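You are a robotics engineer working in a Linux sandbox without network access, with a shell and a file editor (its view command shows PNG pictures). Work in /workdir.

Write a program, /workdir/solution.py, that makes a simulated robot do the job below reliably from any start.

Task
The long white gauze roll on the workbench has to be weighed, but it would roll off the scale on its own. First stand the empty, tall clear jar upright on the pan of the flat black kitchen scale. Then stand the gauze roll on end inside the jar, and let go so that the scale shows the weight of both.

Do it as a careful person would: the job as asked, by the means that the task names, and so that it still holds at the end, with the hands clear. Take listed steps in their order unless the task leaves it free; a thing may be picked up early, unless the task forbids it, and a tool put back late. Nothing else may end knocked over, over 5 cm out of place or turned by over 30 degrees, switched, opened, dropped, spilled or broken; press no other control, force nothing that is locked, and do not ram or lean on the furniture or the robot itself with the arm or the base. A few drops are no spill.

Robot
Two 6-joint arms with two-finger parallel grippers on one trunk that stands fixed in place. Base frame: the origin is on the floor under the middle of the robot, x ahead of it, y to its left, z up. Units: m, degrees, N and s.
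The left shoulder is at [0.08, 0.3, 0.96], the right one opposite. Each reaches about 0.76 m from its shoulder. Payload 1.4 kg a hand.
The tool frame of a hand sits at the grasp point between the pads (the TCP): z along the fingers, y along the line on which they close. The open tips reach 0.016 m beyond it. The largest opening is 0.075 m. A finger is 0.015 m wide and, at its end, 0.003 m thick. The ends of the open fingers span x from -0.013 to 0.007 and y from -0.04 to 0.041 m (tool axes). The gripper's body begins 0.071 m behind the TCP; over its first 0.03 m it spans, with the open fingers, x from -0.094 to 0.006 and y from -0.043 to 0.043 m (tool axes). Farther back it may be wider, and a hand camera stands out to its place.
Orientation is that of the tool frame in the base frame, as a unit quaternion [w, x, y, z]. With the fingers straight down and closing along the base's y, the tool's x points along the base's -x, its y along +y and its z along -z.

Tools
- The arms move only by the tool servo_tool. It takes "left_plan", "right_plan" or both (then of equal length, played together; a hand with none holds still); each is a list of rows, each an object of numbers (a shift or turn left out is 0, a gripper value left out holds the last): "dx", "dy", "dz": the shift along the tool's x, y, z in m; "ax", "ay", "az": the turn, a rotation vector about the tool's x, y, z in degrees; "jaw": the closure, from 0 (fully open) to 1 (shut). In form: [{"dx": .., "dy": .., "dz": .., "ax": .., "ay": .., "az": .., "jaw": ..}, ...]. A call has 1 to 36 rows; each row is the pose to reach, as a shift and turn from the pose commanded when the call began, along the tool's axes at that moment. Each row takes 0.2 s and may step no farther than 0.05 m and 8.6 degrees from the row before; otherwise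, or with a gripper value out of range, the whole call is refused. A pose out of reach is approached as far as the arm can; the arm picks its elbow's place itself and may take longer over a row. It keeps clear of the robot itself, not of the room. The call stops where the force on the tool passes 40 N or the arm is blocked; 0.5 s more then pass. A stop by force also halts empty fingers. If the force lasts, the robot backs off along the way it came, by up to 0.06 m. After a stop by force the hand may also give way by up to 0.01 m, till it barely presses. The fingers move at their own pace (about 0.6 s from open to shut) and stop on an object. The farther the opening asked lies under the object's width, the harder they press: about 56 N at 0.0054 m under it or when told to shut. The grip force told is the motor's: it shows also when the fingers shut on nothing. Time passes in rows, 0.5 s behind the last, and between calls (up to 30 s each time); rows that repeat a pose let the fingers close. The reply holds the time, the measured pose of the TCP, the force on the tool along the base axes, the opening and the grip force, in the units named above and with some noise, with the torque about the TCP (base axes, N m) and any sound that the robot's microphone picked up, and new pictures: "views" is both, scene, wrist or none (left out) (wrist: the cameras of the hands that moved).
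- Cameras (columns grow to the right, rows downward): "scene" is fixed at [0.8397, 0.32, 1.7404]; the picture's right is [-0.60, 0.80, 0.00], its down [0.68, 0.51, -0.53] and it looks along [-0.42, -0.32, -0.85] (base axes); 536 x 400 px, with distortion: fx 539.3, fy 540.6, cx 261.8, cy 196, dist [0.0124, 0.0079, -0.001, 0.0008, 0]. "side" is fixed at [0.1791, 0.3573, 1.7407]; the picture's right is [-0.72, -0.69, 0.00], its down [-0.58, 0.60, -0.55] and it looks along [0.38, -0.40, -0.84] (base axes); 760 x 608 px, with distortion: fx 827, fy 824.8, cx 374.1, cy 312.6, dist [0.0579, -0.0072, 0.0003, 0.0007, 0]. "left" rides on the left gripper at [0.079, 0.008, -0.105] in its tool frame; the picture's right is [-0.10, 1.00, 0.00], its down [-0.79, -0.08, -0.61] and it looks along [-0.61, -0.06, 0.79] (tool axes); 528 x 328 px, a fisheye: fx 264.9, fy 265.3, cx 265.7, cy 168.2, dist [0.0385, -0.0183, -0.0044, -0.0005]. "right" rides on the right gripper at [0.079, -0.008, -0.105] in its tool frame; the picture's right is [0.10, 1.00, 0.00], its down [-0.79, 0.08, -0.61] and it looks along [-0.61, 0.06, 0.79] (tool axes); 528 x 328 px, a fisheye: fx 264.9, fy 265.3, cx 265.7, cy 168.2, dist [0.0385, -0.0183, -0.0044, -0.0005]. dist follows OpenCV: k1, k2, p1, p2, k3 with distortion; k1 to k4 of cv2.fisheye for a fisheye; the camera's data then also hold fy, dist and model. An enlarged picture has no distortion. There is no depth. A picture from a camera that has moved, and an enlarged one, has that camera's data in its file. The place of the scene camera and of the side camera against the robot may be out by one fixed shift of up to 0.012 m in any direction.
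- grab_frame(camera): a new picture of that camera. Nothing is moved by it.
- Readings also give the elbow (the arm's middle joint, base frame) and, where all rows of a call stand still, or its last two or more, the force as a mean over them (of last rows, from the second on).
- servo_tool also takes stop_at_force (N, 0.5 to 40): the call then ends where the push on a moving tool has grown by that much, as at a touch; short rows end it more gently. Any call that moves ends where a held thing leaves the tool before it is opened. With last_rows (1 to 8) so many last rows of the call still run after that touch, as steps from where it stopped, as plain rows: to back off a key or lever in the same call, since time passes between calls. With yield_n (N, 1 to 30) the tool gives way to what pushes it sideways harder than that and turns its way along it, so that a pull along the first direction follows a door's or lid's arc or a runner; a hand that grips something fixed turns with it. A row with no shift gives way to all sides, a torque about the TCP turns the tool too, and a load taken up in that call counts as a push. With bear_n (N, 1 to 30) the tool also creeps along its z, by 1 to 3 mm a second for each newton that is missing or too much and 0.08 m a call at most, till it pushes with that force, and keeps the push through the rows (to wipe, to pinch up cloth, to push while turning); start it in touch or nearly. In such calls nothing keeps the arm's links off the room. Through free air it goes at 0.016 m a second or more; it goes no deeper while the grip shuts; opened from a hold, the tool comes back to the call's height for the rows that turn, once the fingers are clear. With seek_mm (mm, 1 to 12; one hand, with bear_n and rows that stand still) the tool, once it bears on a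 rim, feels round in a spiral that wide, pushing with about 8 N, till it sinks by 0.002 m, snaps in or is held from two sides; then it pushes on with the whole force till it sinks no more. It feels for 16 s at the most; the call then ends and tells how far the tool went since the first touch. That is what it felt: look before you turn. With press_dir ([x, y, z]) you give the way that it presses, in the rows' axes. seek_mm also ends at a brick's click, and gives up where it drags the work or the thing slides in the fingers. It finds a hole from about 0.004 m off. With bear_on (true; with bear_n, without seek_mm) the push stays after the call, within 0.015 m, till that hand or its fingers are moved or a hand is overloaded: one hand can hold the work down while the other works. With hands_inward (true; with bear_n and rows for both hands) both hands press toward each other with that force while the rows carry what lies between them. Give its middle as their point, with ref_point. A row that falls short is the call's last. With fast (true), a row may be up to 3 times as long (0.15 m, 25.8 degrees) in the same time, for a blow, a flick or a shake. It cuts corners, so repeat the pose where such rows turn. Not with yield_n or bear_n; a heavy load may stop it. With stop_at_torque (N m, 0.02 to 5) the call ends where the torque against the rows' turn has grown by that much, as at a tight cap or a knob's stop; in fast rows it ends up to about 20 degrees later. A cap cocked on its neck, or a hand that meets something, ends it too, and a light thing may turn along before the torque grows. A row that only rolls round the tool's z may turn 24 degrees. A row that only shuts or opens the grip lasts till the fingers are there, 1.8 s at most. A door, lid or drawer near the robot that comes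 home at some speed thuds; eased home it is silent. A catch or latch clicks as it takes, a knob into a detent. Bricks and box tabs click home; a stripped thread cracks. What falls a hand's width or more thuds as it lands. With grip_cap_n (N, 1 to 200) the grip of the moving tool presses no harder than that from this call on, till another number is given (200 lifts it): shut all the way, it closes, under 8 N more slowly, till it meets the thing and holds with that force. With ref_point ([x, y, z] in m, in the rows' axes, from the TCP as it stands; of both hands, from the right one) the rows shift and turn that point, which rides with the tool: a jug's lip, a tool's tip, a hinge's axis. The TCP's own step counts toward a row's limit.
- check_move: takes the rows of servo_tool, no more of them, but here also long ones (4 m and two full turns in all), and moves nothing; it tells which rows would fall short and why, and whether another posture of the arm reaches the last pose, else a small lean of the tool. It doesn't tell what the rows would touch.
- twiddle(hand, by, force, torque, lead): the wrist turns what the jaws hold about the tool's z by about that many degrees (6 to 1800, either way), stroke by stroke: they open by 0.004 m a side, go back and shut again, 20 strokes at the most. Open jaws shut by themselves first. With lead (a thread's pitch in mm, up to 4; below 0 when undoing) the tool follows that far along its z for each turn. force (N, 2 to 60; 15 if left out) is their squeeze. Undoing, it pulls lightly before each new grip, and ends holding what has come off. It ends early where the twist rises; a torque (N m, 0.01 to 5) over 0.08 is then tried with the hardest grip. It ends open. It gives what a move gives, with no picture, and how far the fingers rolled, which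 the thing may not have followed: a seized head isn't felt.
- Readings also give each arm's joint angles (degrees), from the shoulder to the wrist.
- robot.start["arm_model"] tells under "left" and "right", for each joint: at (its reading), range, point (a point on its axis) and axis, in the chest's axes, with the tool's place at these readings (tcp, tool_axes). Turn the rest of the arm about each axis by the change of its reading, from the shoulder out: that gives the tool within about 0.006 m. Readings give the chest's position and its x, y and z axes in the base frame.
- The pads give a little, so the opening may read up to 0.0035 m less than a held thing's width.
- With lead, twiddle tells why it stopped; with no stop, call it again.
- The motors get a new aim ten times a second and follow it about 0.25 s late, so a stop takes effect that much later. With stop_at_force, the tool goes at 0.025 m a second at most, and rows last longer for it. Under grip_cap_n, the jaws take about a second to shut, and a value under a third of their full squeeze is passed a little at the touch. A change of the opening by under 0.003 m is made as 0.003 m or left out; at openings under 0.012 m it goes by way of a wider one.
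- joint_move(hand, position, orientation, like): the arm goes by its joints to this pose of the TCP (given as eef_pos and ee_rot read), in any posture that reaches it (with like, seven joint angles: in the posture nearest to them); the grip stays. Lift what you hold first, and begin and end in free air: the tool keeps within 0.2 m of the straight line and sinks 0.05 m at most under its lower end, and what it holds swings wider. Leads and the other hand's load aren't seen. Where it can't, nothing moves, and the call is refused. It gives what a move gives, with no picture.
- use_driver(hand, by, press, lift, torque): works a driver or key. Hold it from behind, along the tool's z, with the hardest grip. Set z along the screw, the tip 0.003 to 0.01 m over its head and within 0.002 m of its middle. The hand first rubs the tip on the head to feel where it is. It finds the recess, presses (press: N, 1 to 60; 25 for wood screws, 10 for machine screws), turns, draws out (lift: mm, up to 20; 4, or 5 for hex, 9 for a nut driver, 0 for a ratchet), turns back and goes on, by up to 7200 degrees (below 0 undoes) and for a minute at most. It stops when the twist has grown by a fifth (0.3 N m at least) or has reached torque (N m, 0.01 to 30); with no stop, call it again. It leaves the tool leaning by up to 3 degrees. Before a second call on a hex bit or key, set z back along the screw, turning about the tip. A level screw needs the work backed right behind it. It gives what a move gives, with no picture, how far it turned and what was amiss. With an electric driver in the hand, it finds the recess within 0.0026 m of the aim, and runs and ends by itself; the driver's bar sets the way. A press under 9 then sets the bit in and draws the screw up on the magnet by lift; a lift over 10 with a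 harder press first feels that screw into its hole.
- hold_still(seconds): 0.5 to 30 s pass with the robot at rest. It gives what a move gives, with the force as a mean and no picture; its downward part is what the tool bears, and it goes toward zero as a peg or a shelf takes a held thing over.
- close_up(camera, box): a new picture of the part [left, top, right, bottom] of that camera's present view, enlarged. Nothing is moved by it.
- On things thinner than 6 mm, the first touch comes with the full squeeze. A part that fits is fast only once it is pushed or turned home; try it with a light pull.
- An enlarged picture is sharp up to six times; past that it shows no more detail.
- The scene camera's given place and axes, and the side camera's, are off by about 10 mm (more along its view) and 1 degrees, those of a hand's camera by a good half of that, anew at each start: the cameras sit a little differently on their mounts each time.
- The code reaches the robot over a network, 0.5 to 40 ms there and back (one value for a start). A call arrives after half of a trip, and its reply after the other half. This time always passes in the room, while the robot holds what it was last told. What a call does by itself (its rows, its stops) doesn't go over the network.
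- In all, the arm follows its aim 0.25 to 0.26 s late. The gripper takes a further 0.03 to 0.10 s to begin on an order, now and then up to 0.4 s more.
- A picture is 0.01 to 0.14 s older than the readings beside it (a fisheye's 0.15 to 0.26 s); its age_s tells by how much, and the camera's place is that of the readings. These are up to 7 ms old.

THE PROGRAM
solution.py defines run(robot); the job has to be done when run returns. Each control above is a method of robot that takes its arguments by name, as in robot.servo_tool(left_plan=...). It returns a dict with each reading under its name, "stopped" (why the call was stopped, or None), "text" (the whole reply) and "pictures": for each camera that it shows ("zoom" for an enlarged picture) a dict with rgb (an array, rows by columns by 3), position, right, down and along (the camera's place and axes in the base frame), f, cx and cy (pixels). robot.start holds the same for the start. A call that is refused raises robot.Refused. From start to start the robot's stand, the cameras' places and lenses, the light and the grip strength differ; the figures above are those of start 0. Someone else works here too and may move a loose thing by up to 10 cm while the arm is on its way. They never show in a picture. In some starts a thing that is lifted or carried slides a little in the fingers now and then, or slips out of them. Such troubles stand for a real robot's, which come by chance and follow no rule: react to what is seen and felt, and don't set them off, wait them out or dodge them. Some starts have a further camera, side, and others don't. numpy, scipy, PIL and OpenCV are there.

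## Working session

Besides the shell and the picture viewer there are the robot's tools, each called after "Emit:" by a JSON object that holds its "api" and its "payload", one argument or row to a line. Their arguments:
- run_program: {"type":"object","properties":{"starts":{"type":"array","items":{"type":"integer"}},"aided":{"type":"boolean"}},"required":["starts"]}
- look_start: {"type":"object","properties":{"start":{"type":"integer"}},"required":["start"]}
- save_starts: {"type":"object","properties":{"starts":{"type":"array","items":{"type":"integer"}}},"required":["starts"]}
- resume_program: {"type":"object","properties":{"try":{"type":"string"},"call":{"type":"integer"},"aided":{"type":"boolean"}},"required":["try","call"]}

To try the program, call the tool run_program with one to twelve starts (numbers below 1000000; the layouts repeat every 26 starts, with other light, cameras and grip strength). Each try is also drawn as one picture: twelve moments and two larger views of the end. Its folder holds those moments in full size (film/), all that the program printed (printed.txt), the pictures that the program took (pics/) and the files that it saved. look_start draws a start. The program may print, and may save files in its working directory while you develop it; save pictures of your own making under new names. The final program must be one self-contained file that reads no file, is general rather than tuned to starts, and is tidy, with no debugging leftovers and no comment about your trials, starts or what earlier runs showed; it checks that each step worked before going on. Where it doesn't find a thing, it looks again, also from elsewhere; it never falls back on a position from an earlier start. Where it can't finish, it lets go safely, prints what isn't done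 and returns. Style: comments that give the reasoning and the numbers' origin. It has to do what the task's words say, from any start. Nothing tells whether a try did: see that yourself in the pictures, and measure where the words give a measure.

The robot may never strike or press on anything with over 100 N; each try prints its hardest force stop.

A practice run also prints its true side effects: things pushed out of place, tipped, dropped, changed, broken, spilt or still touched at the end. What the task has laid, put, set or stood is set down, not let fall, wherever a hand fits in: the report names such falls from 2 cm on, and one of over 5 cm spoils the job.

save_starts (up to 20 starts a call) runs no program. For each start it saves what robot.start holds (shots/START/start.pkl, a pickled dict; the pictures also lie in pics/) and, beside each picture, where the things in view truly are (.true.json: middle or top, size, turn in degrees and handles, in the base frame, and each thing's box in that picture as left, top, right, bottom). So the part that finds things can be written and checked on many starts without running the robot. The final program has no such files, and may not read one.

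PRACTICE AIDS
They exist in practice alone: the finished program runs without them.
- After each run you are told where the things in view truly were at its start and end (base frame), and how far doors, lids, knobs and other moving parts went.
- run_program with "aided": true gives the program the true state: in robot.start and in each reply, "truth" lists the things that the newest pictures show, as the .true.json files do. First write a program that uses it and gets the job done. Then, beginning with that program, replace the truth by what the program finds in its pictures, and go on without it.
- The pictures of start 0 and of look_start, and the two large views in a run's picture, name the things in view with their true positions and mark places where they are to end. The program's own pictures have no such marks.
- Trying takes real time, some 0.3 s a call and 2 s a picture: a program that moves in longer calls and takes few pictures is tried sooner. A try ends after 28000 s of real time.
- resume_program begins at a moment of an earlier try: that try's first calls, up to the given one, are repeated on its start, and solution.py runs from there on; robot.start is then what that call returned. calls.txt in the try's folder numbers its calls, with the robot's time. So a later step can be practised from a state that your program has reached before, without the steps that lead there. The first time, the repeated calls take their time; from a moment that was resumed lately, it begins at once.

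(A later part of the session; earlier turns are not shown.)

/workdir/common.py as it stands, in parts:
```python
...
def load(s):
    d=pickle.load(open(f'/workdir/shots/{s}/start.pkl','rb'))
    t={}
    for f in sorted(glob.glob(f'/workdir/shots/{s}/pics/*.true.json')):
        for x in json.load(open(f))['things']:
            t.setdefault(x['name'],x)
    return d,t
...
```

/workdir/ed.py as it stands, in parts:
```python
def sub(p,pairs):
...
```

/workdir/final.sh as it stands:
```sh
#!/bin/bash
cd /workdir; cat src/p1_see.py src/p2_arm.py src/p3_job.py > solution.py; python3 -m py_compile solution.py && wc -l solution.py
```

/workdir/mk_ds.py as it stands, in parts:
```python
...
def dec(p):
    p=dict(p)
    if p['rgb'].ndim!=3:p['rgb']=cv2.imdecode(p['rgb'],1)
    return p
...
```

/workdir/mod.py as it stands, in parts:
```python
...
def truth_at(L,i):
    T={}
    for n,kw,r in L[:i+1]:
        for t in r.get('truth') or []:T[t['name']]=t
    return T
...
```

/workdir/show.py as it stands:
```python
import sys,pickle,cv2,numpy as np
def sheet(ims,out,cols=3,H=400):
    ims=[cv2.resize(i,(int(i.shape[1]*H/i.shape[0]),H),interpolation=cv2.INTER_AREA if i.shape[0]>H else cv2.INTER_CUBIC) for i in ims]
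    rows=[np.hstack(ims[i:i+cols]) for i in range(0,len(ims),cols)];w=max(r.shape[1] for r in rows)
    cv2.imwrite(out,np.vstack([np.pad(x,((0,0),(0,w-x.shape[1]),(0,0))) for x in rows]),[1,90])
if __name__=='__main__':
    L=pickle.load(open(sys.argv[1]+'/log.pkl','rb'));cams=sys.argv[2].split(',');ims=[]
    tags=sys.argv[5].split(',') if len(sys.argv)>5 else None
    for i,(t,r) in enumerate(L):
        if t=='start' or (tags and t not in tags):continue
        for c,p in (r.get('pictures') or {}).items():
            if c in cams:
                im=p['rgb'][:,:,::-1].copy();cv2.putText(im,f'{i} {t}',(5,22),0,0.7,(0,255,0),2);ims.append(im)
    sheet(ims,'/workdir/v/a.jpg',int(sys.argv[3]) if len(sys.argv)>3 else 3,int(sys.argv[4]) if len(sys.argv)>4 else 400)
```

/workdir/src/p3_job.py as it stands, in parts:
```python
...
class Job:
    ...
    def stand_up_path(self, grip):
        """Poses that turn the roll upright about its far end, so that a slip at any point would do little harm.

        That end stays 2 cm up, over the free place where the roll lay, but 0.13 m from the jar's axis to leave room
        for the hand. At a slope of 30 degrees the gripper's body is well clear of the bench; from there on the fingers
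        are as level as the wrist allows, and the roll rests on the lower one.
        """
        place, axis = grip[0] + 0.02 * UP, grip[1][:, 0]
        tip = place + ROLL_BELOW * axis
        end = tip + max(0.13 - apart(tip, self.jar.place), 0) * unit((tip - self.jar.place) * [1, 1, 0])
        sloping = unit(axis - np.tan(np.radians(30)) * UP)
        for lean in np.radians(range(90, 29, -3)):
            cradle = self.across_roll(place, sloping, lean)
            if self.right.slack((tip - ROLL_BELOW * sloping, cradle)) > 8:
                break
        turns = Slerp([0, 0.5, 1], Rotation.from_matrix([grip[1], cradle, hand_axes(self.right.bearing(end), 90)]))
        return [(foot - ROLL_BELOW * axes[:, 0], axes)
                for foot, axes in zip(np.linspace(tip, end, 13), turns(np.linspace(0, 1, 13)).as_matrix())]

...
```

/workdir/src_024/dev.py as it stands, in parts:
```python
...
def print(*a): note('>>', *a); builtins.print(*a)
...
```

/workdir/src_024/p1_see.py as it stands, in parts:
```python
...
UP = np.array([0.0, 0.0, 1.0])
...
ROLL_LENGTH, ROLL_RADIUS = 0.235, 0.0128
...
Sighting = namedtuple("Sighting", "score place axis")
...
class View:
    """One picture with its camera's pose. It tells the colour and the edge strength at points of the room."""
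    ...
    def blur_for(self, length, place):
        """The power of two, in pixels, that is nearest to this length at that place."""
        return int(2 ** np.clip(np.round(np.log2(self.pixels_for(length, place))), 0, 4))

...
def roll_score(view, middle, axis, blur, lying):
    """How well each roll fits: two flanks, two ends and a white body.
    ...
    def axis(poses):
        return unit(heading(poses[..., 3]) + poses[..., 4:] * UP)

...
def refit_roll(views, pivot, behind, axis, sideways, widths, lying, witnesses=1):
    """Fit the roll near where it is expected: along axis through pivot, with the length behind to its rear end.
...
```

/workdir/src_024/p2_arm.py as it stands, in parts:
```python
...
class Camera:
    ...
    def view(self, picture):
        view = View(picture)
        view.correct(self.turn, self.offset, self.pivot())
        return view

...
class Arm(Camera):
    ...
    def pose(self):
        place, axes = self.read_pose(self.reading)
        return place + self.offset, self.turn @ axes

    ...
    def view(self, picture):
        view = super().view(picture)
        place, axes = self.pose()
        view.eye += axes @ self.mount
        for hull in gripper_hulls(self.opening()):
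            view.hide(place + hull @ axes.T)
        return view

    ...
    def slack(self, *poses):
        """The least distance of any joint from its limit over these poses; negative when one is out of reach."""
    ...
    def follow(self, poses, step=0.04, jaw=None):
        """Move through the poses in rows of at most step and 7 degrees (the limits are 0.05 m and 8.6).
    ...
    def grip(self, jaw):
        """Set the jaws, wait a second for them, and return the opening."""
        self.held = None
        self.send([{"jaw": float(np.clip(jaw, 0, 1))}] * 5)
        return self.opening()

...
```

Emit:
{"api": "run_program", "payload": {
  "starts": [1001,1002,1003,1004],
  "aided": true
}}

```text
start 1001: the program ran to its end; ended at 145 s after 122 calls; force stops 0; side effects: none; picture: runs/026_start1001/film.png
truly, at the start (base frame, m): clear jar middle [0.537, 0.262, 0.906], turned -139.0 degrees; kitchen scale pan top [0.57, 0.086, 0.838], turned 141.0 degrees; gauze roll middle [0.522, -0.132, 0.833], turned -71.0 degrees; steel comb middle [0.47, -0.155, 0.823], turned -104.0 degrees; pink tub middle [0.473, 0.175, 0.872], turned -139.0 degrees; red spatula middle [0.475, 0.173, 0.874], turned -138.0 degrees; tape roll middle [0.367, -0.068, 0.845], turned -109.0 degrees; alcohol bottle middle [0.299, -0.078, 0.894], turned -174.0 degrees; dryer nozzle middle [0.412, 0.049, 0.849], turned -102.0 degrees; thin flex middle [0.342, 0.009, 0.812]; kitchen scale tare button middle [0.593, 0.202, 0.839], slid to -0.0 (shut 0.0, open 0.002); black transformer middle [0.456, 0.111, 0.662], turned -129.0 degrees; kitchen scale middle [0.582, 0.1, 0.829], turned 141.0 degrees; black flex middle [0.743, -0.257, 0.853]; mauve rag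 middle [0.749, -0.323, 0.827], its own corners [[0.651, -0.269, 0.824], [0.705, -0.426, 0.821], [0.843, -0.349, 0.824], [0.8, -0.234, 0.823]], 81% lying open; old receipt middle [0.661, -0.055, 0.82], its own corners [[0.593, -0.023, 0.82], [0.611, -0.111, 0.82], [0.729, -0.087, 0.82], [0.711, 0.001, 0.82]], 100% lying open
truly, at the end (base frame, m): clear jar middle [0.566, 0.091, 0.924], turned -152.0 degrees; kitchen scale pan top [0.57, 0.086, 0.838], turned 141.0 degrees; gauze roll middle [0.568, 0.094, 0.96], turned -41.0 degrees; steel comb middle [0.47, -0.155, 0.823], turned -104.0 degrees; red spatula middle [0.475, 0.173, 0.874], turned -138.0 degrees; pink tub middle [0.473, 0.175, 0.872], turned -139.0 degrees; alcohol bottle middle [0.299, -0.078, 0.894], turned -174.0 degrees; tape roll middle [0.367, -0.068, 0.845], turned -109.0 degrees; dryer nozzle middle [0.412, 0.049, 0.849], turned -102.0 degrees; kitchen scale tare button middle [0.593, 0.202, 0.839], slid to -0.0 (shut 0.0, open 0.002); thin flex middle [0.342, 0.009, 0.812]; black flex middle [0.742, -0.259, 0.852]; kitchen scale middle [0.582, 0.1, 0.829], turned 141.0 degrees; mauve rag middle [0.748, -0.323, 0.827], its own corners [[0.651, -0.27, 0.824], [0.705, -0.426, 0.821], [0.843, -0.349, 0.824], [0.8, -0.234, 0.823]], 81% lying open; magenta tub middle [0.697, 0.275, 0.898], turned -129.0 degrees; old receipt middle [0.661, -0.055, 0.82], its own corners [[0.593, -0.023, 0.82], [0.611, -0.111, 0.82], [0.729, -0.087, 0.82], [0.711, 0.001, 0.82]], 100% lying open
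truly, parts that move: kitchen scale tare button slides from 0 (shut) to 2 (open) mm: -0 at the start, -0 to -0 on the way, -0 at the end
Done: the jar stands on the pan, and the roll stands in the jar.

start 1002: the program ran to its end; ended at 232 s after 185 calls; force stops 0; side effects: none; picture: runs/026_start1002/film.png
truly, at the start (base frame, m): clear jar middle [0.596, 0.142, 0.906], turned -145.0 degrees; kitchen scale pan top [0.61, -0.036, 0.838], turned 135.0 degrees; gauze roll middle [0.537, -0.247, 0.833], turned -78.0 degrees; steel comb middle [0.483, -0.264, 0.823], turned -110.0 degrees; tape roll middle [0.391, -0.166, 0.845], turned -116.0 degrees; alcohol bottle middle [0.322, -0.168, 0.894], turned 180.0 degrees; thin flex middle [0.374, -0.086, 0.812]; dryer nozzle middle [0.448, -0.055, 0.849], turned -108.0 degrees; pink tub middle [0.523, 0.064, 0.872], turned -145.0 degrees; red spatula middle [0.524, 0.061, 0.874], turned -145.0 degrees; old receipt middle [0.684, -0.186, 0.82], its own corners [[0.621, -0.146, 0.82], [0.628, -0.236, 0.82], [0.748, -0.226, 0.82], [0.74, -0.136, 0.82]], 100% lying open; kitchen scale tare button middle [0.645, 0.077, 0.839], slid to -0.0 (shut 0.0, open 0.002); black flex middle [0.743, -0.396, 0.853]; kitchen scale middle [0.623, -0.023, 0.829], turned 135.0 degrees; pin brush middle [0.752, -0.301, 0.836], turned -70.0 degrees; mauve rag middle [0.741, -0.462, 0.827], its own corners [[0.651, -0.398, 0.824], [0.686, -0.559, 0.821], [0.832, -0.498, 0.824], [0.803, -0.379, 0.823]], 81% lying open
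truly, at the end (base frame, m): clear jar middle [0.611, -0.034, 0.924], turned -159.0 degrees; kitchen scale pan top [0.61, -0.036, 0.838], turned 135.0 degrees; gauze roll middle [0.615, -0.034, 0.96], turned 140.0 degrees; alcohol bottle middle [0.322, -0.168, 0.894], turned 180.0 degrees; steel comb middle [0.483, -0.264, 0.823], turned -110.0 degrees; tape roll middle [0.391, -0.166, 0.845], turned -116.0 degrees; red spatula middle [0.524, 0.061, 0.874], turned -145.0 degrees; pink tub middle [0.523, 0.064, 0.872], turned -145.0 degrees; thin flex middle [0.374, -0.086, 0.812]; dryer nozzle middle [0.448, -0.055, 0.849], turned -108.0 degrees; kitchen scale tare button middle [0.645, 0.077, 0.839], slid to -0.0 (shut 0.0, open 0.002); old receipt middle [0.684, -0.186, 0.82], its own corners [[0.621, -0.146, 0.82], [0.628, -0.236, 0.82], [0.748, -0.226, 0.82], [0.74, -0.136, 0.82]], 100% lying open; black flex middle [0.743, -0.402, 0.85]; kitchen scale middle [0.623, -0.023, 0.829], turned 135.0 degrees; magenta tub middle [0.757, 0.138, 0.898], turned -135.0 degrees; pin brush middle [0.752, -0.301, 0.836], turned -70.0 degrees
truly, parts that move: kitchen scale tare button slides from 0 (shut) to 2 (open) mm: -0 at the start, -0 to -0 on the way, -0 at the end
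Setback: the roll slipped out of the fingers.
Setback: the roll is no longer where it was.
Done: the jar stands on the pan, and the roll stands in the jar.

start 1003: the program ran to its end; ended at 238 s after 190 calls; force stops 0; side effects: none; picture: runs/026_start1003/film.png
truly, at the start (base frame, m): clear jar middle [0.566, 0.143, 0.906], turned -149.0 degrees; kitchen scale pan top [0.566, -0.036, 0.838], turned 131.0 degrees; gauze roll middle [0.479, -0.241, 0.833], turned -82.0 degrees; steel comb middle [0.423, -0.254, 0.823], turned -114.0 degrees; tape roll middle [0.339, -0.15, 0.845], turned -120.0 degrees; alcohol bottle middle [0.27, -0.147, 0.894], turned 176.0 degrees; pink tub middle [0.487, 0.069, 0.872], turned -149.0 degrees; red spatula middle [0.488, 0.067, 0.874], turned -149.0 degrees; thin flex middle [0.328, -0.069, 0.812]; dryer nozzle middle [0.404, -0.044, 0.849], turned -113.0 degrees; old receipt middle [0.629, -0.192, 0.82], its own corners [[0.569, -0.147, 0.82], [0.57, -0.237, 0.82], [0.69, -0.236, 0.82], [0.689, -0.146, 0.82]], 100% lying open; black flex middle [0.673, -0.405, 0.853]; pin brush middle [0.688, -0.311, 0.836], turned -74.0 degrees; kitchen scale tare button middle [0.61, 0.073, 0.839], slid to -0.0 (shut 0.0, open 0.002); mauve rag middle [0.666, -0.471, 0.827], its own corners [[0.581, -0.4, 0.824], [0.604, -0.564, 0.821], [0.754, -0.514, 0.824], [0.733, -0.393, 0.823]], 81% lying open; black flex middle [0.72, -0.37, 0.845]
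truly, at the end (base frame, m): clear jar middle [0.566, -0.029, 0.924], turned -161.0 degrees; kitchen scale pan top [0.567, -0.036, 0.838], turned 131.0 degrees; gauze roll middle [0.571, -0.026, 0.96], turned 57.0 degrees; steel comb middle [0.422, -0.254, 0.823], turned -114.0 degrees; tape roll middle [0.339, -0.15, 0.845], turned -120.0 degrees; alcohol bottle middle [0.27, -0.147, 0.894], turned 176.0 degrees; red spatula middle [0.488, 0.067, 0.874], turned -149.0 degrees; pink tub middle [0.487, 0.069, 0.872], turned -149.0 degrees; dryer nozzle middle [0.404, -0.044, 0.849], turned -113.0 degrees; thin flex middle [0.328, -0.069, 0.812]; old receipt middle [0.629, -0.192, 0.82], its own corners [[0.569, -0.147, 0.82], [0.57, -0.237, 0.82], [0.69, -0.236, 0.82], [0.689, -0.146, 0.82]], 100% lying open; black flex middle [0.67, -0.408, 0.851]; kitchen scale tare button middle [0.61, 0.073, 0.839], slid to -0.0 (shut 0.0, open 0.002); pin brush middle [0.688, -0.311, 0.836], turned -74.0 degrees; mauve rag middle [0.666, -0.471, 0.827], its own corners [[0.58, -0.401, 0.824], [0.604, -0.564, 0.821], [0.754, -0.514, 0.824], [0.733, -0.393, 0.823]], 81% lying open; black flex middle [0.719, -0.37, 0.845]
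truly, parts that move: kitchen scale tare button slides from 0 (shut) to 2 (open) mm: -0 at the start, -0 to -0 on the way, -0 at the end
Setback: the roll slipped out of the fingers.
Setback: the roll is no longer where it was.
Done: the jar stands on the pan, and the roll stands in the jar.

start 1004: the program ran to its end; ended at 152 s after 131 calls; force stops 0; side effects: none; picture: runs/026_start1004/film.png
truly, at the start (base frame, m): clear jar middle [0.546, 0.239, 0.906], turned -140.0 degrees; kitchen scale pan top [0.576, 0.063, 0.838], turned 140.0 degrees; gauze roll middle [0.523, -0.154, 0.833], turned -72.0 degrees; steel comb middle [0.471, -0.176, 0.823], turned -105.0 degrees; pink tub middle [0.481, 0.154, 0.872], turned -140.0 degrees; red spatula middle [0.482, 0.152, 0.874], turned -140.0 degrees; tape roll middle [0.37, -0.087, 0.845], turned -110.0 degrees; alcohol bottle middle [0.302, -0.095, 0.894], turned -175.0 degrees; kitchen scale tare button middle [0.601, 0.178, 0.839], slid to -0.0 (shut 0.0, open 0.002); dryer nozzle middle [0.417, 0.029, 0.849], turned -103.0 degrees; kitchen scale middle [0.588, 0.077, 0.829], turned 140.0 degrees; thin flex middle [0.346, -0.009, 0.812]; black transformer middle [0.462, 0.091, 0.662], turned -130.0 degrees; magenta tub middle [0.707, 0.249, 0.898], turned -130.0 degrees; black flex middle [0.742, -0.284, 0.853]; old receipt middle [0.664, -0.08, 0.82], its own corners [[0.597, -0.046, 0.82], [0.613, -0.135, 0.82], [0.731, -0.114, 0.82], [0.715, -0.025, 0.82]], 100% lying open
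truly, at the end (base frame, m): clear jar middle [0.571, 0.062, 0.924], turned -157.0 degrees; kitchen scale pan top [0.576, 0.063, 0.838], turned 140.0 degrees; gauze roll middle [0.576, 0.066, 0.96], turned 135.0 degrees; red spatula middle [0.482, 0.152, 0.874], turned -140.0 degrees; pink tub middle [0.481, 0.154, 0.872], turned -140.0 degrees; steel comb middle [0.469, -0.177, 0.823], turned -104.0 degrees; alcohol bottle middle [0.302, -0.095, 0.894], turned -175.0 degrees; tape roll middle [0.37, -0.087, 0.845], turned -110.0 degrees; kitchen scale tare button middle [0.601, 0.178, 0.839], slid to -0.0 (shut 0.0, open 0.002); dryer nozzle middle [0.417, 0.029, 0.849], turned -103.0 degrees; magenta tub middle [0.707, 0.249, 0.898], turned -130.0 degrees; kitchen scale middle [0.588, 0.077, 0.829], turned 140.0 degrees; thin flex middle [0.346, -0.009, 0.812]; black flex middle [0.741, -0.284, 0.853]; black transformer middle [0.462, 0.091, 0.662], turned -130.0 degrees; mauve rag middle [0.746, -0.349, 0.827], its own corners [[0.65, -0.294, 0.824], [0.7, -0.452, 0.821], [0.839, -0.378, 0.824], [0.799, -0.262, 0.823]], 81% lying open
truly, parts that move: kitchen scale tare button slides from 0 (shut) to 2 (open) mm: -0 at the start, -0 to -0 on the way, -0 at the end
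Done: the jar stands on the pan, and the roll stands in the jar.
```

```bash
cd /workdir && for r in runs/026_*; do echo $r; grep "INJECT\|drop\|shut again\|stood\|>>\| ! " $r/out.txt | sed 's/jar \[.*roll \[/[/' | cut -c1-130; done
```

```text
runs/026_start1001
 72  93.2 >> INJECT 8 0.55
 74  96.8   ## before drop  [529 -104 904] t 93 foot 819 
 76  98.1   ## drop  [519 -74 927] t 91 foot 820 
 77  98.1   ## drop  [519 -74 927] t 91 foot 820 
 78  98.1   ## drop  [519 -74 927] t 91 foot 820 
 80  99.9   ## shut again  [518 -71 928] t 91 foot 820 
 82 101.6   ## stood  [498 -27 940] t 88 foot 822 
122 145.1 >> Done: the jar stands on the pan, and the roll stands in the jar.
runs/026_start1002
 72  91.2 >> INJECT 3 0.55
 74  92.8   ## before drop  [563 -243 852] t 38 foot 815 
 76  94.4   ## drop  [580 -239 850] t 27 foot 816 
 77  94.4   ## drop  [580 -239 850] t 27 foot 816 
 78  94.4   ## drop  [580 -239 850] t 27 foot 816 
 83 103.4 >> Setback: the roll slipped out of the fingers.
107 137.4 >> Setback: the roll is no longer where it was.
142 185.6   ## stood  [556 -137 938] t 91 foot 820 
185 231.7 >> Done: the jar stands on the pan, and the roll stands in the jar.
runs/026_start1003
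 78  98.0 >> INJECT 6 0.55
 80 100.8   ## before drop  [494 -226 895] t 48 foot 831 
 82 102.2   ## drop  [532 -232 851] t 124 foot 815 
 83 102.2   ## drop  [532 -232 851] t 124 foot 815 
 84 102.2   ## drop  [532 -232 851] t 124 foot 815 
 89 111.1 >> Setback: the roll slipped out of the fingers.
114 144.3   ! servo_tool None [right hand out of reach, approached as far as the arm can: row 5 (row 5: joint 4 at its end (1 is a
115 146.9 >> Setback: the roll is no longer where it was.
150 195.5   ## stood  [453 -136 944] t 89 foot 826 
190 238.3 >> Done: the jar stands on the pan, and the roll stands in the jar.
runs/026_start1004
 77  98.0 >> INJECT 10 0.55
 79 102.2   ## before drop  [503 -97 951] t 96 foot 841 
 81 103.3   ## drop  [491 -65 938] t 93 foot 819 
 82 103.3   ## drop  [491 -65 938] t 93 foot 819 
 83 103.3   ## drop  [491 -65 938] t 93 foot 819 
 85 105.0   ## shut again  [490 -64 938] t 93 foot 819 
 87 106.0   ## stood  [482 -50 939] t 91 foot 821 
131 152.2 >> Done: the jar stands on the pan, and the roll stands in the jar.
```

```bash
cd /workdir && for r in runs/026_start1002 runs/026_start1003; do grep -A200 "slipped" $r/out.txt | grep " roll 0\|roll whole\|roll near\|before roll\|roll yaw\|touch right\|gripped\|roll grip" | sed 's/jar \[.*roll \[/[/' | cut -c1-110 | head -16; echo; done; python3 - <<'EOF'
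import pickle,cv2
from show import sheet
ims=[]
for r in('1002','1003'):
    L,F=pickle.load(open(f'runs/026_start{r}/log.pkl','rb'))
    k=[i+1 for i,f in enumerate(F) if f[5]=='lying' and abs(f[4][2][2])<.5 and f[0]>95][:4]
    ims+=[cv2.imread(f'runs/026_start{r}/fit%02d.jpg'%i) for i in k]
sheet(ims,'v/a.jpg',4,280)
EOF
```

```text
 93 104.7 upright roll 0.09 [619 -35 959] [-0.07 0.07 0.99] [22 -7.9 -0.11]
 97 104.7 upright roll 0.04 [546 -374 938] [0.02 -0.01 1.00] [-13.9 -68 -8.6]
 98 104.7 roll 0.34 [540 -238 833] [-0.15 0.99 0.00]
 98 104.7 roll 0.36 [560 -290 833] [-0.20 0.98 -0.00]
101 126.1 roll whole 0.20 [615 -253 836] [-0.48 0.88 -0.01]
104 131.0 roll near 0.00 [615 -255 833] [-0.49 0.87 -0.00] [-0.14 -2.3 0.16]
117 138.7 upright roll 0.17 [578 -72 965] [0.33 0.37 0.87] [-18.6 -45 5.1]
121 138.7 upright roll 0.02 [663 -354 939] [0.05 -0.01 1.00] [14.9 -39 -7.4]
122 138.7 roll 0.33 [541 -239 833] [-0.15 0.99 0.00]
122 138.7 roll 0.36 [557 -283 833] [-0.19 0.98 -0.00]
125 160.2 roll whole 0.22 [587 -226 842] [-0.39 0.92 -0.04]
128 165.8 roll near 0.12 [577 -232 841] [-0.32 0.95 0.07] [-9.5 -5.6 6.5]
130 167.7 roll near 0.14 [552 -246 833] [-0.26 0.96 0.04] [-26 -14.2 -0.03]
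133 174.0 touch right [572 -314 844] [7.3 -1.6 6.0]
135 177.4 touch right [572 -314 842] [4.1 -0.80 4.6]
136 179.2 roll grip 25

 99 112.3 upright roll 0.09 [537 -33 962] [0.04 0.03 1.00] [-16.4 -6.6 3.3]
103 112.3 upright roll 0.02 [437 -286 934] [-0.03 0.01 1.00] [-19.3 -18.7 -12.4]
104 112.3 roll 0.40 [512 -256 833] [-0.19 0.98 0.00]
104 112.3 roll 0.14 [412 -350 833] [0.25 0.97 -0.00]
107 133.4 roll whole 0.21 [533 -199 832] [-0.40 0.92 -0.02]
110 138.4 roll near 0.06 [505 -211 833] [-0.46 0.89 -0.01] [-28 -12.5 -0.10]
112 140.3 roll near 0.05 [481 -221 831] [-0.53 0.85 0.00] [-23 -10.1 -1.8]
125 148.3 upright roll 0.10 [555 -55 956] [-0.04 0.03 1.00] [2.0 -29 -2.4]
129 148.3 upright roll 0.01 [464 -232 936] [-0.02 -0.01 1.00] [-54 40 -10.6]
130 148.3 roll 0.35 [467 -247 833] [-0.24 0.97 -0.00]
130 148.3 roll 0.13 [412 -353 833] [0.23 0.97 -0.00]
133 170.5 roll whole 0.23 [465 -223 843] [-0.27 0.96 0.02]
136 176.0 roll near 0.19 [456 -235 830] [-0.24 0.97 -0.02] [-9.6 -12.1 -2.4]
138 177.7 roll near 0.19 [452 -241 834] [-0.23 0.97 0.04] [-4.2 -6.1 1.4]
141 183.5 touch right [473 -312 838] [2.4 -0.90 4.3]
143 186.9 touch right [476 -312 838] [-0.60 1.0 4.3]
```

View /workdir/v/a.jpg

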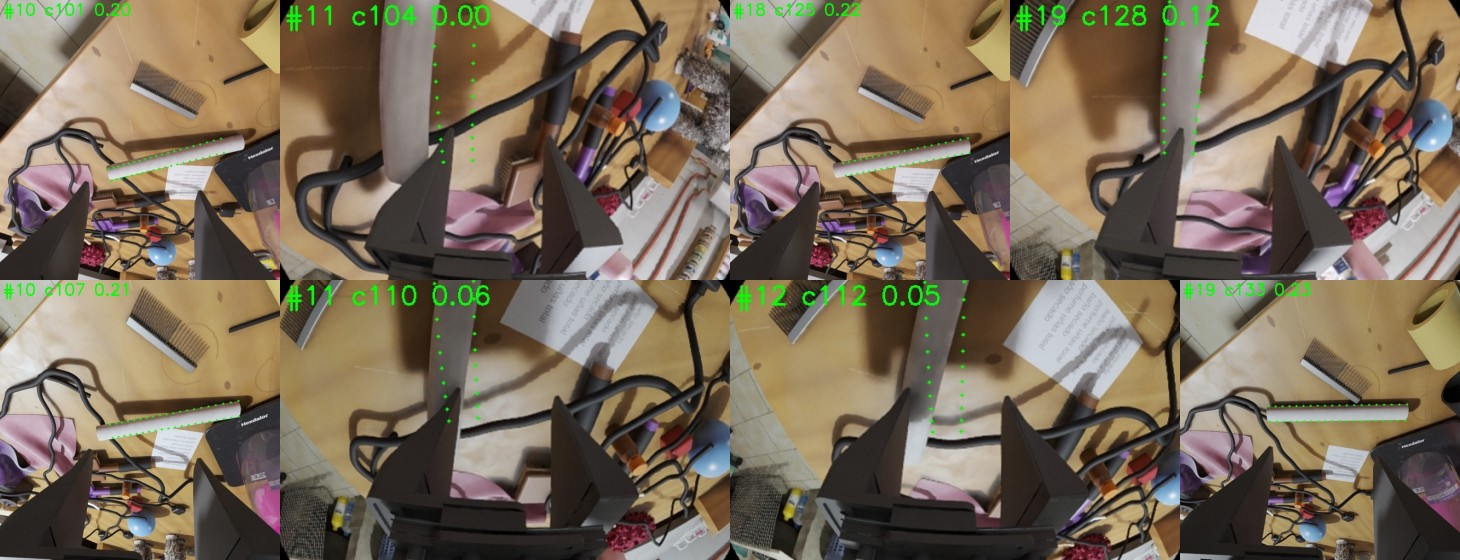

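```bash
cd /workdir && cat > b_prop.py <<'EOF'
from mod import *
from mk_ds import dec
import time
cv2.setNumThreads(1)
np.set_printoptions(precision=0,suppress=True,linewidth=200)
def prop(view,roll):
    """slide each end along its line of sight"""
    ends=roll.place+np.outer([-0.5,0.5],ROLL_LENGTH*roll.axis)
    return refit_roll([view],roll.place+0.008*UP,ROLL_LENGTH/2,roll.axis,view.eye-roll.place,[0.025,0.003,0.006,0.2,0.02],True)
for run in sorted(glob.glob('runs/02[0156]_*')+glob.glob('runs/019_*'))[int(sys.argv[1])::2]:
    L,F=pickle.load(open(run+'/log.pkl','rb'))
    for n,lens,eye,axes,s,kind,m in F:
        if kind=='lying' and L[n-1][0]=='close_up' and L[n-1][1]['camera']=='right' and s[0]>0.15:
            v=View(dec(lens));v.eye,v.axes=eye,axes;v.clear=np.unpackbits(m)[:v.clear.size].reshape(v.clear.shape)
            s=Sighting(*s);p=prop(v,s);c=np.array(truth_at(L,n-1)['gauze roll']['centre'])
            s0=roll_score(v,s.place[None],s.axis[None],v.blur_for(0.0012,s.place),True)[0]
            print(run[5:].ljust(14),n,'z%.0f'%(c[2]*1000),'%.2f'%s0,(s.place-c)*1000,'%.2f'%s.axis[2],'-> %.2f'%p.score,(p.place-c)*1000,'%.2f'%p.axis[2])
EOF
export OMP_NUM_THREADS=1 OPENBLAS_NUM_THREADS=1; (python3 b_prop.py 0 > /tmp/p0 & python3 b_prop.py 1 > /tmp/p1; wait); sort /tmp/p0 /tmp/p1
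```

```text
019_start101   52 z833 0.26 [-3. 17. 11.] -0.01 -> 0.26 [-3. 17. 11.] -0.01
019_start202   59 z833 0.30 [-9. 11.  4.] 0.01 -> 0.30 [-9. 11.  5.] 0.01
019_start303   99 z833 0.28 [-21.  16.  -3.] 0.04 -> 0.28 [-21.  16.  -3.] 0.04
019_start404   53 z833 0.25 [25. 36. 15.] 0.03 -> 0.26 [25. 40. 15.] -0.06
019_start505   51 z833 0.30 [ 0. 13.  1.] 0.00 -> 0.30 [-1. 14.  2.] -0.04
019_start606   63 z833 0.27 [14. 17. -2.] 0.05 -> 0.27 [14. 18. -2.] 0.02
020_start30    111 z853 0.26 [  5.   2. -17.] -0.02 -> 0.26 [  7.   2. -19.] -0.03
020_start30    80 z833 0.28 [-29.  20.   1.] 0.03 -> 0.28 [-32.  22.   4.] -0.04
020_start31    54 z833 0.25 [ 6. 16.  7.] 0.04 -> 0.26 [ 6. 14.  8.] 0.10
020_start32    57 z833 0.30 [-27. -12.  10.] 0.01 -> 0.31 [-27. -14.  11.] 0.07
020_start32    84 z833 0.26 [-16. -14.  11.] -0.01 -> 0.26 [-16. -13.  12.] -0.04
020_start33    140 z938 0.16 [ 65.  86. -97.] 0.05 -> 0.16 [ 66.  87. -97.] 0.07
020_start33    53 z833 0.33 [-2. 15.  6.] 0.01 -> 0.33 [-3. 16.  6.] -0.02
020_start33    98 z938 0.17 [ 67.  77. -97.] -0.00 -> 0.17 [ 66.  76. -95.] -0.00
020_start35    52 z833 0.26 [3. 3. 2.] -0.02 -> 0.26 [3. 3. 2.] -0.02
020_start36    101 z956 0.16 [  99.   65. -109.] -0.02 -> 0.17 [  97.   63. -109.] -0.05
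020_start36    122 z956 0.17 [ 111.   54. -120.] -0.02 -> 0.17 [ 109.   53. -118.] -0.02
020_start36    164 z956 0.16 [ 104.   64. -112.] -0.01 -> 0.16 [ 101.   62. -112.] -0.05
020_start36    58 z833 0.27 [-3. -8.  5.] 0.03 -> 0.27 [ -4. -10.   6.] 0.07
021_start31    54 z833 0.25 [ 8. 14.  8.] 0.02 -> 0.26 [ 6. 17. 10.] -0.08
021_start33    104 z833 0.32 [-1. 17.  7.] -0.01 -> 0.33 [-1. 17.  7.] -0.01
021_start33    146 z833 0.40 [-9. 15.  8.] -0.00 -> 0.40 [-12.  14.  13.] -0.04
021_start33    173 z833 0.40 [-10.   9.   5.] 0.02 -> 0.40 [-10.   9.   5.] 0.02
021_start36    52 z833 0.29 [-4. -8.  5.] 0.03 -> 0.30 [-4. -9.  5.] 0.05
021_start37    118 z833 0.29 [ -3. -16.  -2.] -0.00 -> 0.29 [ -7. -13.   3.] -0.13
025_start1012  62 z833 0.29 [11. 25.  5.] 0.01 -> 0.29 [11. 24.  5.] 0.02
026_start1001  57 z833 0.25 [-26.   6.   7.] 0.04 -> 0.25 [-25.   4.   6.] 0.09
026_start1002  101 z850 0.20 [ 35. -14. -14.] -0.01 -> 0.20 [ 31. -15. -10.] 0.03
026_start1002  125 z847 0.22 [ 9. 14. -5.] -0.04 -> 0.27 [-8.  5. 13.] -0.14
026_start1002  58 z833 0.25 [-9.  3. 13.] 0.00 -> 0.26 [-10.   7.  13.] -0.09
026_start1003  107 z851 0.21 [  1.  33. -19.] -0.02 -> 0.27 [-20.  18.  11.] -0.13
026_start1003  133 z833 0.24 [-16.  20.  10.] 0.02 -> 0.22 [-13.  21.   6.] 0.09
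026_start1003  63 z833 0.26 [-19.  19.   8.] -0.01 -> 0.26 [-23.  21.  13.] -0.10
026_start1004  63 z833 0.31 [-6.  5. -3.] -0.02 -> 0.31 [-6.  5. -3.] -0.02
```

```bash
cd /workdir && python3 - <<'EOF'
from ed import *
sub('src/p3_job.py',[
("That end stays 2 cm up, over the free place","That end stays 3 cm up, over the free place"),
("place, axis = grip[0] + 0.02 * UP, grip[1][:, 0]","place, axis = grip[0] + 0.03 * UP, grip[1][:, 0]"),
])
sub('src/p2_arm.py',[
("""        place, axes = self.pose()
        self.follow([(place + by, axes)], step)
""",'''        """Move the hand by this much, or as far that way as it reaches."""
        place, axes = self.pose()
        poses = [(place + part * by, axes) for part in (0.25, 0.5, 0.75, 1.0)]
        self.follow(poses[:1] + [pose for pose in poses[1:] if self.slack(pose) > -10], step)
'''),
])
EOF
awk 'length>120{print FILENAME":"FNR}' src/p[123]*.py; ./final.sh; md5sum solution.py; cp -r src src_027
```

```text
1362 solution.py
1d8e66c95a1d26d744b3793b1e605ed4  solution.py
```

Emit:
{"api": "run_program", "payload": {
  "starts": [1013,1014,1015,1016,1017,1018],
  "aided": false
}}

```text
start 1013: the program ran to its end; ended at 144 s after 102 calls; force stops 0; side effects: none; picture: runs/027_start1013/film.png
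truly, at the start (base frame, m): clear jar middle [0.566, 0.195, 0.906], turned -146.0 degrees; kitchen scale pan top [0.577, 0.016, 0.838], turned 134.0 degrees; gauze roll middle [0.502, -0.194, 0.833], turned -78.0 degrees; steel comb middle [0.447, -0.21, 0.823], turned -111.0 degrees; tape roll middle [0.357, -0.111, 0.845], turned -116.0 degrees; pink tub middle [0.491, 0.117, 0.872], turned -146.0 degrees; red spatula middle [0.493, 0.115, 0.874], turned -146.0 degrees; alcohol bottle middle [0.288, -0.112, 0.894], turned 179.0 degrees; kitchen scale tare button middle [0.614, 0.128, 0.839], slid to -0.0 (shut 0.0, open 0.002); thin flex middle [0.341, -0.031, 0.812]; dryer nozzle middle [0.415, -0.001, 0.849], turned -109.0 degrees; old receipt middle [0.649, -0.135, 0.82], its own corners [[0.586, -0.094, 0.82], [0.593, -0.184, 0.82], [0.712, -0.176, 0.82], [0.706, -0.086, 0.82]], 100% lying open; black flex middle [0.706, -0.346, 0.853]; mauve rag middle [0.703, -0.411, 0.827], its own corners [[0.613, -0.346, 0.824], [0.646, -0.508, 0.821], [0.793, -0.449, 0.824], [0.765, -0.33, 0.823]], 81% lying open; pin brush middle [0.715, -0.251, 0.836], turned -71.0 degrees; kitchen scale middle [0.59, 0.029, 0.829], turned 134.0 degrees
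truly, at the end (base frame, m): clear jar middle [0.572, 0.016, 0.924], turned -158.0 degrees; kitchen scale pan top [0.577, 0.016, 0.838], turned 134.0 degrees; gauze roll middle [0.578, 0.023, 0.96], turned -114.0 degrees; steel comb middle [0.447, -0.21, 0.823], turned -111.0 degrees; red spatula middle [0.493, 0.115, 0.874], turned -146.0 degrees; pink tub middle [0.491, 0.117, 0.872], turned -146.0 degrees; alcohol bottle middle [0.288, -0.112, 0.894], turned 179.0 degrees; tape roll middle [0.357, -0.111, 0.845], turned -116.0 degrees; dryer nozzle middle [0.415, -0.001, 0.849], turned -109.0 degrees; kitchen scale tare button middle [0.614, 0.128, 0.839], slid to -0.0 (shut 0.0, open 0.002); black flex middle [0.705, -0.347, 0.852]; thin flex middle [0.341, -0.031, 0.812]; kitchen scale middle [0.59, 0.029, 0.829], turned 134.0 degrees; magenta tub middle [0.726, 0.188, 0.898], turned -136.0 degrees; old receipt middle [0.649, -0.135, 0.82], its own corners [[0.586, -0.094, 0.82], [0.593, -0.184, 0.82], [0.712, -0.176, 0.82], [0.706, -0.086, 0.82]], 100% lying open; mauve rag middle [0.703, -0.411, 0.827], its own corners [[0.613, -0.346, 0.824], [0.647, -0.508, 0.821], [0.793, -0.449, 0.824], [0.765, -0.33, 0.823]], 81% lying open
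truly, parts that move: kitchen scale tare button slides from 0 (shut) to 2 (open) mm: -0 at the start, -0 to -0 on the way, -0 at the end
Done: the jar stands on the pan, and the roll stands in the jar.

start 1014: the program ran to its end; ended at 143 s after 99 calls; force stops 0; side effects: none; picture: runs/027_start1014/film.png
truly, at the start (base frame, m): clear jar middle [0.59, 0.226, 0.906], turned -142.0 degrees; kitchen scale pan top [0.612, 0.048, 0.838], turned 138.0 degrees; gauze roll middle [0.55, -0.166, 0.833], turned -75.0 degrees; steel comb middle [0.497, -0.186, 0.823], turned -107.0 degrees; pink tub middle [0.521, 0.143, 0.872], turned -142.0 degrees; tape roll middle [0.4, -0.092, 0.845], turned -113.0 degrees; red spatula middle [0.522, 0.141, 0.874], turned -142.0 degrees; alcohol bottle middle [0.332, -0.098, 0.894], turned -177.0 degrees; kitchen scale tare button middle [0.642, 0.162, 0.839], slid to -0.0 (shut 0.0, open 0.002); dryer nozzle middle [0.452, 0.021, 0.849], turned -106.0 degrees; thin flex middle [0.38, -0.014, 0.812]; black transformer middle [0.5, 0.081, 0.662], turned -132.0 degrees; kitchen scale middle [0.625, 0.062, 0.829], turned 138.0 degrees; old receipt middle [0.694, -0.098, 0.82], its own corners [[0.629, -0.061, 0.82], [0.641, -0.151, 0.82], [0.759, -0.135, 0.82], [0.747, -0.045, 0.82]], 100% lying open; magenta tub middle [0.75, 0.229, 0.898], turned -132.0 degrees; black flex middle [0.763, -0.305, 0.853]
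truly, at the end (base frame, m): clear jar middle [0.601, 0.051, 0.924], turned -155.0 degrees; kitchen scale pan top [0.612, 0.048, 0.838], turned 138.0 degrees; gauze roll middle [0.602, 0.052, 0.96], turned 70.0 degrees; alcohol bottle middle [0.332, -0.098, 0.894], turned -177.0 degrees; steel comb middle [0.496, -0.186, 0.823], turned -107.0 degrees; tape roll middle [0.4, -0.092, 0.845], turned -113.0 degrees; red spatula middle [0.522, 0.141, 0.874], turned -142.0 degrees; pink tub middle [0.521, 0.143, 0.872], turned -142.0 degrees; dryer nozzle middle [0.452, 0.021, 0.849], turned -106.0 degrees; thin flex middle [0.38, -0.014, 0.812]; kitchen scale tare button middle [0.642, 0.162, 0.839], slid to -0.0 (shut 0.0, open 0.002); kitchen scale middle [0.625, 0.062, 0.829], turned 138.0 degrees; magenta tub middle [0.75, 0.229, 0.898], turned -132.0 degrees; old receipt middle [0.694, -0.098, 0.82], its own corners [[0.629, -0.061, 0.82], [0.641, -0.151, 0.82], [0.759, -0.135, 0.82], [0.747, -0.045, 0.82]], 100% lying open; black flex middle [0.763, -0.305, 0.853]; black transformer middle [0.5, 0.081, 0.662], turned -132.0 degrees
truly, parts that move: kitchen scale tare button slides from 0 (shut) to 2 (open) mm: -0 at the start, -0 to -0 on the way, -0 at the end
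Done: the jar stands on the pan, and the roll stands in the jar.

start 1015: the program ran to its end; ended at 153 s after 109 calls; force stops 0; side effects: none; picture: runs/027_start1015/film.png
truly, at the start (base frame, m): clear jar middle [0.582, 0.192, 0.906], turned -140.0 degrees; kitchen scale pan top [0.612, 0.016, 0.838], turned 140.0 degrees; gauze roll middle [0.558, -0.2, 0.833], turned -73.0 degrees; steel comb middle [0.505, -0.222, 0.823], turned -105.0 degrees; alcohol bottle middle [0.337, -0.141, 0.894], turned -175.0 degrees; tape roll middle [0.405, -0.133, 0.845], turned -111.0 degrees; pink tub middle [0.516, 0.107, 0.872], turned -140.0 degrees; red spatula middle [0.518, 0.105, 0.874], turned -140.0 degrees; thin flex middle [0.381, -0.055, 0.812]; dryer nozzle middle [0.452, -0.017, 0.849], turned -103.0 degrees; kitchen scale tare button middle [0.637, 0.131, 0.839], slid to -0.0 (shut 0.0, open 0.002); black transformer middle [0.498, 0.044, 0.662], turned -130.0 degrees; kitchen scale middle [0.623, 0.03, 0.829], turned 140.0 degrees; old receipt middle [0.699, -0.127, 0.82], its own corners [[0.632, -0.093, 0.82], [0.647, -0.182, 0.82], [0.765, -0.161, 0.82], [0.75, -0.072, 0.82]], 100% lying open; magenta tub middle [0.742, 0.202, 0.898], turned -130.0 degrees; black flex middle [0.776, -0.331, 0.853]
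truly, at the end (base frame, m): clear jar middle [0.618, 0.025, 0.924], turned -152.0 degrees; kitchen scale pan top [0.612, 0.016, 0.838], turned 140.0 degrees; gauze roll middle [0.623, 0.032, 0.96], turned 166.0 degrees; alcohol bottle middle [0.337, -0.141, 0.894], turned -175.0 degrees; tape roll middle [0.405, -0.133, 0.845], turned -111.0 degrees; steel comb middle [0.505, -0.222, 0.823], turned -105.0 degrees; red spatula middle [0.518, 0.105, 0.874], turned -140.0 degrees; pink tub middle [0.516, 0.107, 0.872], turned -140.0 degrees; thin flex middle [0.381, -0.055, 0.812]; dryer nozzle middle [0.452, -0.017, 0.849], turned -103.0 degrees; kitchen scale tare button middle [0.637, 0.131, 0.839], slid to -0.0 (shut 0.0, open 0.002); magenta tub middle [0.742, 0.202, 0.898], turned -130.0 degrees; kitchen scale middle [0.623, 0.03, 0.829], turned 140.0 degrees; old receipt middle [0.699, -0.127, 0.82], its own corners [[0.632, -0.093, 0.82], [0.647, -0.182, 0.82], [0.765, -0.161, 0.82], [0.75, -0.072, 0.82]], 100% lying open; black flex middle [0.776, -0.331, 0.853]; black transformer middle [0.498, 0.044, 0.662], turned -130.0 degrees
truly, parts that move: kitchen scale tare button slides from 0 (shut) to 2 (open) mm: -0 at the start, -0 to -0 on the way, -0 at the end
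Done: the jar stands on the pan, and the roll stands in the jar.

start 1016: the program ran to its end; ended at 144 s after 102 calls; force stops 0; side effects: none; picture: runs/027_start1016/film.png
truly, at the start (base frame, m): clear jar middle [0.533, 0.239, 0.906], turned -140.0 degrees; kitchen scale pan top [0.563, 0.062, 0.838], turned 140.0 degrees; gauze roll middle [0.511, -0.155, 0.833], turned -72.0 degrees; steel comb middle [0.458, -0.176, 0.823], turned -105.0 degrees; tape roll middle [0.357, -0.087, 0.845], turned -110.0 degrees; pink tub middle [0.468, 0.153, 0.872], turned -140.0 degrees; red spatula middle [0.469, 0.151, 0.874], turned -140.0 degrees; alcohol bottle middle [0.289, -0.096, 0.894], turned -175.0 degrees; dryer nozzle middle [0.404, 0.028, 0.849], turned -103.0 degrees; thin flex middle [0.333, -0.01, 0.812]; kitchen scale tare button middle [0.588, 0.177, 0.839], slid to -0.0 (shut 0.0, open 0.002); black flex middle [0.729, -0.284, 0.853]; black transformer middle [0.45, 0.09, 0.662], turned -130.0 degrees; old receipt middle [0.651, -0.08, 0.82], its own corners [[0.584, -0.047, 0.82], [0.6, -0.135, 0.82], [0.718, -0.114, 0.82], [0.702, -0.026, 0.82]], 100% lying open; mauve rag middle [0.733, -0.35, 0.827], its own corners [[0.637, -0.294, 0.824], [0.687, -0.452, 0.821], [0.827, -0.378, 0.824], [0.787, -0.262, 0.823]], 81% lying open; kitchen scale middle [0.575, 0.076, 0.829], turned 140.0 degrees
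truly, at the end (base frame, m): clear jar middle [0.574, 0.063, 0.924], turned -150.0 degrees; kitchen scale pan top [0.565, 0.061, 0.838], turned 139.0 degrees; gauze roll middle [0.579, 0.068, 0.96], turned -71.0 degrees; steel comb middle [0.457, -0.177, 0.823], turned -104.0 degrees; alcohol bottle middle [0.289, -0.096, 0.894], turned -175.0 degrees; tape roll middle [0.357, -0.087, 0.845], turned -110.0 degrees; red spatula middle [0.469, 0.151, 0.874], turned -140.0 degrees; pink tub middle [0.468, 0.153, 0.872], turned -140.0 degrees; dryer nozzle middle [0.404, 0.028, 0.849], turned -103.0 degrees; thin flex middle [0.333, -0.01, 0.812]; kitchen scale tare button middle [0.592, 0.176, 0.839], slid to -0.0 (shut 0.0, open 0.002); black flex middle [0.728, -0.286, 0.853]; old receipt middle [0.651, -0.08, 0.82], its own corners [[0.584, -0.047, 0.82], [0.6, -0.135, 0.82], [0.718, -0.114, 0.82], [0.702, -0.026, 0.82]], 100% lying open; mauve rag middle [0.733, -0.35, 0.827], its own corners [[0.636, -0.295, 0.824], [0.687, -0.453, 0.821], [0.827, -0.378, 0.824], [0.787, -0.262, 0.823]], 82% lying open; kitchen scale middle [0.577, 0.075, 0.829], turned 139.0 degrees; pin brush middle [0.729, -0.189, 0.836], turned -65.0 degrees
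truly, parts that move: kitchen scale tare button slides from 0 (shut) to 2 (open) mm: -0 at the start, -0 to -0 on the way, -0 at the end
Done: the jar stands on the pan, and the roll stands in the jar.

start 1017: the program ran to its end; ended at 140 s after 100 calls; force stops 0; side effects: none; picture: runs/027_start1017/film.png
truly, at the start (base frame, m): clear jar middle [0.59, 0.181, 0.906], turned -147.0 degrees; kitchen scale pan top [0.598, 0.002, 0.838], turned 133.0 degrees; gauze roll middle [0.519, -0.206, 0.833], turned -80.0 degrees; steel comb middle [0.464, -0.221, 0.823], turned -112.0 degrees; tape roll middle [0.375, -0.121, 0.845], turned -118.0 degrees; alcohol bottle middle [0.306, -0.121, 0.894], turned 178.0 degrees; pink tub middle [0.514, 0.104, 0.872], turned -147.0 degrees; red spatula middle [0.516, 0.102, 0.874], turned -147.0 degrees; thin flex middle [0.361, -0.041, 0.812]; dryer nozzle middle [0.436, -0.012, 0.849], turned -110.0 degrees; kitchen scale tare button middle [0.637, 0.113, 0.839], slid to -0.0 (shut 0.0, open 0.002); old receipt middle [0.667, -0.15, 0.82], its own corners [[0.605, -0.109, 0.82], [0.61, -0.198, 0.82], [0.73, -0.192, 0.82], [0.725, -0.102, 0.82]], 100% lying open; black flex middle [0.719, -0.362, 0.853]; mauve rag middle [0.715, -0.428, 0.827], its own corners [[0.627, -0.361, 0.824], [0.657, -0.524, 0.821], [0.805, -0.468, 0.824], [0.78, -0.348, 0.823]], 81% lying open; pin brush middle [0.731, -0.268, 0.836], turned -72.0 degrees; black transformer middle [0.489, 0.044, 0.662], turned -137.0 degrees
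truly, at the end (base frame, m): clear jar middle [0.596, -0.005, 0.924], turned -162.0 degrees; kitchen scale pan top [0.598, 0.002, 0.838], turned 133.0 degrees; gauze roll middle [0.6, -0.004, 0.96], turned 98.0 degrees; steel comb middle [0.462, -0.222, 0.823], turned -111.0 degrees; alcohol bottle middle [0.306, -0.121, 0.894], turned 178.0 degrees; tape roll middle [0.375, -0.121, 0.845], turned -118.0 degrees; red spatula middle [0.516, 0.102, 0.874], turned -147.0 degrees; pink tub middle [0.514, 0.104, 0.872], turned -147.0 degrees; thin flex middle [0.361, -0.041, 0.812]; dryer nozzle middle [0.436, -0.012, 0.849], turned -110.0 degrees; kitchen scale tare button middle [0.637, 0.113, 0.839], slid to -0.0 (shut 0.0, open 0.002); old receipt middle [0.667, -0.15, 0.82], its own corners [[0.605, -0.109, 0.82], [0.61, -0.198, 0.82], [0.73, -0.192, 0.82], [0.725, -0.102, 0.82]], 100% lying open; black flex middle [0.719, -0.363, 0.853]; pin brush middle [0.731, -0.268, 0.836], turned -72.0 degrees; mauve rag middle [0.715, -0.428, 0.827], its own corners [[0.627, -0.361, 0.824], [0.657, -0.524, 0.821], [0.805, -0.468, 0.824], [0.78, -0.348, 0.823]], 81% lying open; magenta tub middle [0.751, 0.171, 0.898], turned -137.0 degrees
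truly, parts that move: kitchen scale tare button slides from 0 (shut) to 2 (open) mm: -0 at the start, -0 to -0 on the way, -0 at the end
Done: the jar stands on the pan, and the roll stands in the jar.

start 1018: the program ran to its end; ended at 142 s after 99 calls; force stops 0; side effects: none; picture: runs/027_start1018/film.png
truly, at the start (base frame, m): clear jar middle [0.596, 0.112, 0.906], turned -149.0 degrees; kitchen scale pan top [0.598, -0.067, 0.838], turned 131.0 degrees; gauze roll middle [0.512, -0.273, 0.833], turned -81.0 degrees; steel comb middle [0.456, -0.286, 0.823], turned -114.0 degrees; tape roll middle [0.371, -0.183, 0.845], turned -119.0 degrees; alcohol bottle middle [0.302, -0.181, 0.894], turned 176.0 degrees; thin flex middle [0.359, -0.102, 0.812]; dryer nozzle middle [0.435, -0.076, 0.849], turned -112.0 degrees; old receipt middle [0.662, -0.222, 0.82], its own corners [[0.601, -0.178, 0.82], [0.603, -0.268, 0.82], [0.723, -0.266, 0.82], [0.721, -0.176, 0.82]], 100% lying open; pink tub middle [0.517, 0.038, 0.872], turned -149.0 degrees; red spatula middle [0.519, 0.035, 0.874], turned -149.0 degrees; kitchen scale middle [0.611, -0.055, 0.829], turned 131.0 degrees; black flex middle [0.707, -0.435, 0.853]; pin brush middle [0.722, -0.341, 0.836], turned -74.0 degrees; kitchen scale tare button middle [0.64, 0.043, 0.839], slid to -0.0 (shut 0.0, open 0.002); black transformer middle [0.49, -0.022, 0.662], turned -139.0 degrees
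truly, at the end (base frame, m): clear jar middle [0.611, -0.067, 0.924], turned -163.0 degrees; kitchen scale pan top [0.598, -0.067, 0.838], turned 131.0 degrees; gauze roll middle [0.618, -0.06, 0.96], turned 96.0 degrees; alcohol bottle middle [0.302, -0.181, 0.894], turned 176.0 degrees; tape roll middle [0.371, -0.183, 0.845], turned -119.0 degrees; steel comb middle [0.456, -0.286, 0.823], turned -114.0 degrees; thin flex middle [0.359, -0.102, 0.812]; dryer nozzle middle [0.435, -0.076, 0.849], turned -112.0 degrees; red spatula middle [0.519, 0.035, 0.874], turned -149.0 degrees; pink tub middle [0.517, 0.038, 0.872], turned -149.0 degrees; old receipt middle [0.662, -0.222, 0.82], its own corners [[0.601, -0.178, 0.82], [0.603, -0.268, 0.82], [0.723, -0.266, 0.82], [0.721, -0.176, 0.82]], 100% lying open; kitchen scale middle [0.611, -0.055, 0.829], turned 131.0 degrees; black flex middle [0.706, -0.437, 0.852]; pin brush middle [0.722, -0.341, 0.836], turned -74.0 degrees; kitchen scale tare button middle [0.64, 0.043, 0.839], slid to -0.0 (shut 0.0, open 0.002); black flex middle [0.754, -0.4, 0.845]
truly, parts that move: kitchen scale tare button slides from 0 (shut) to 2 (open) mm: -0 at the start, -0 to -0 on the way, -0 at the end
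Done: the jar stands on the pan, and the roll stands in the jar.
```

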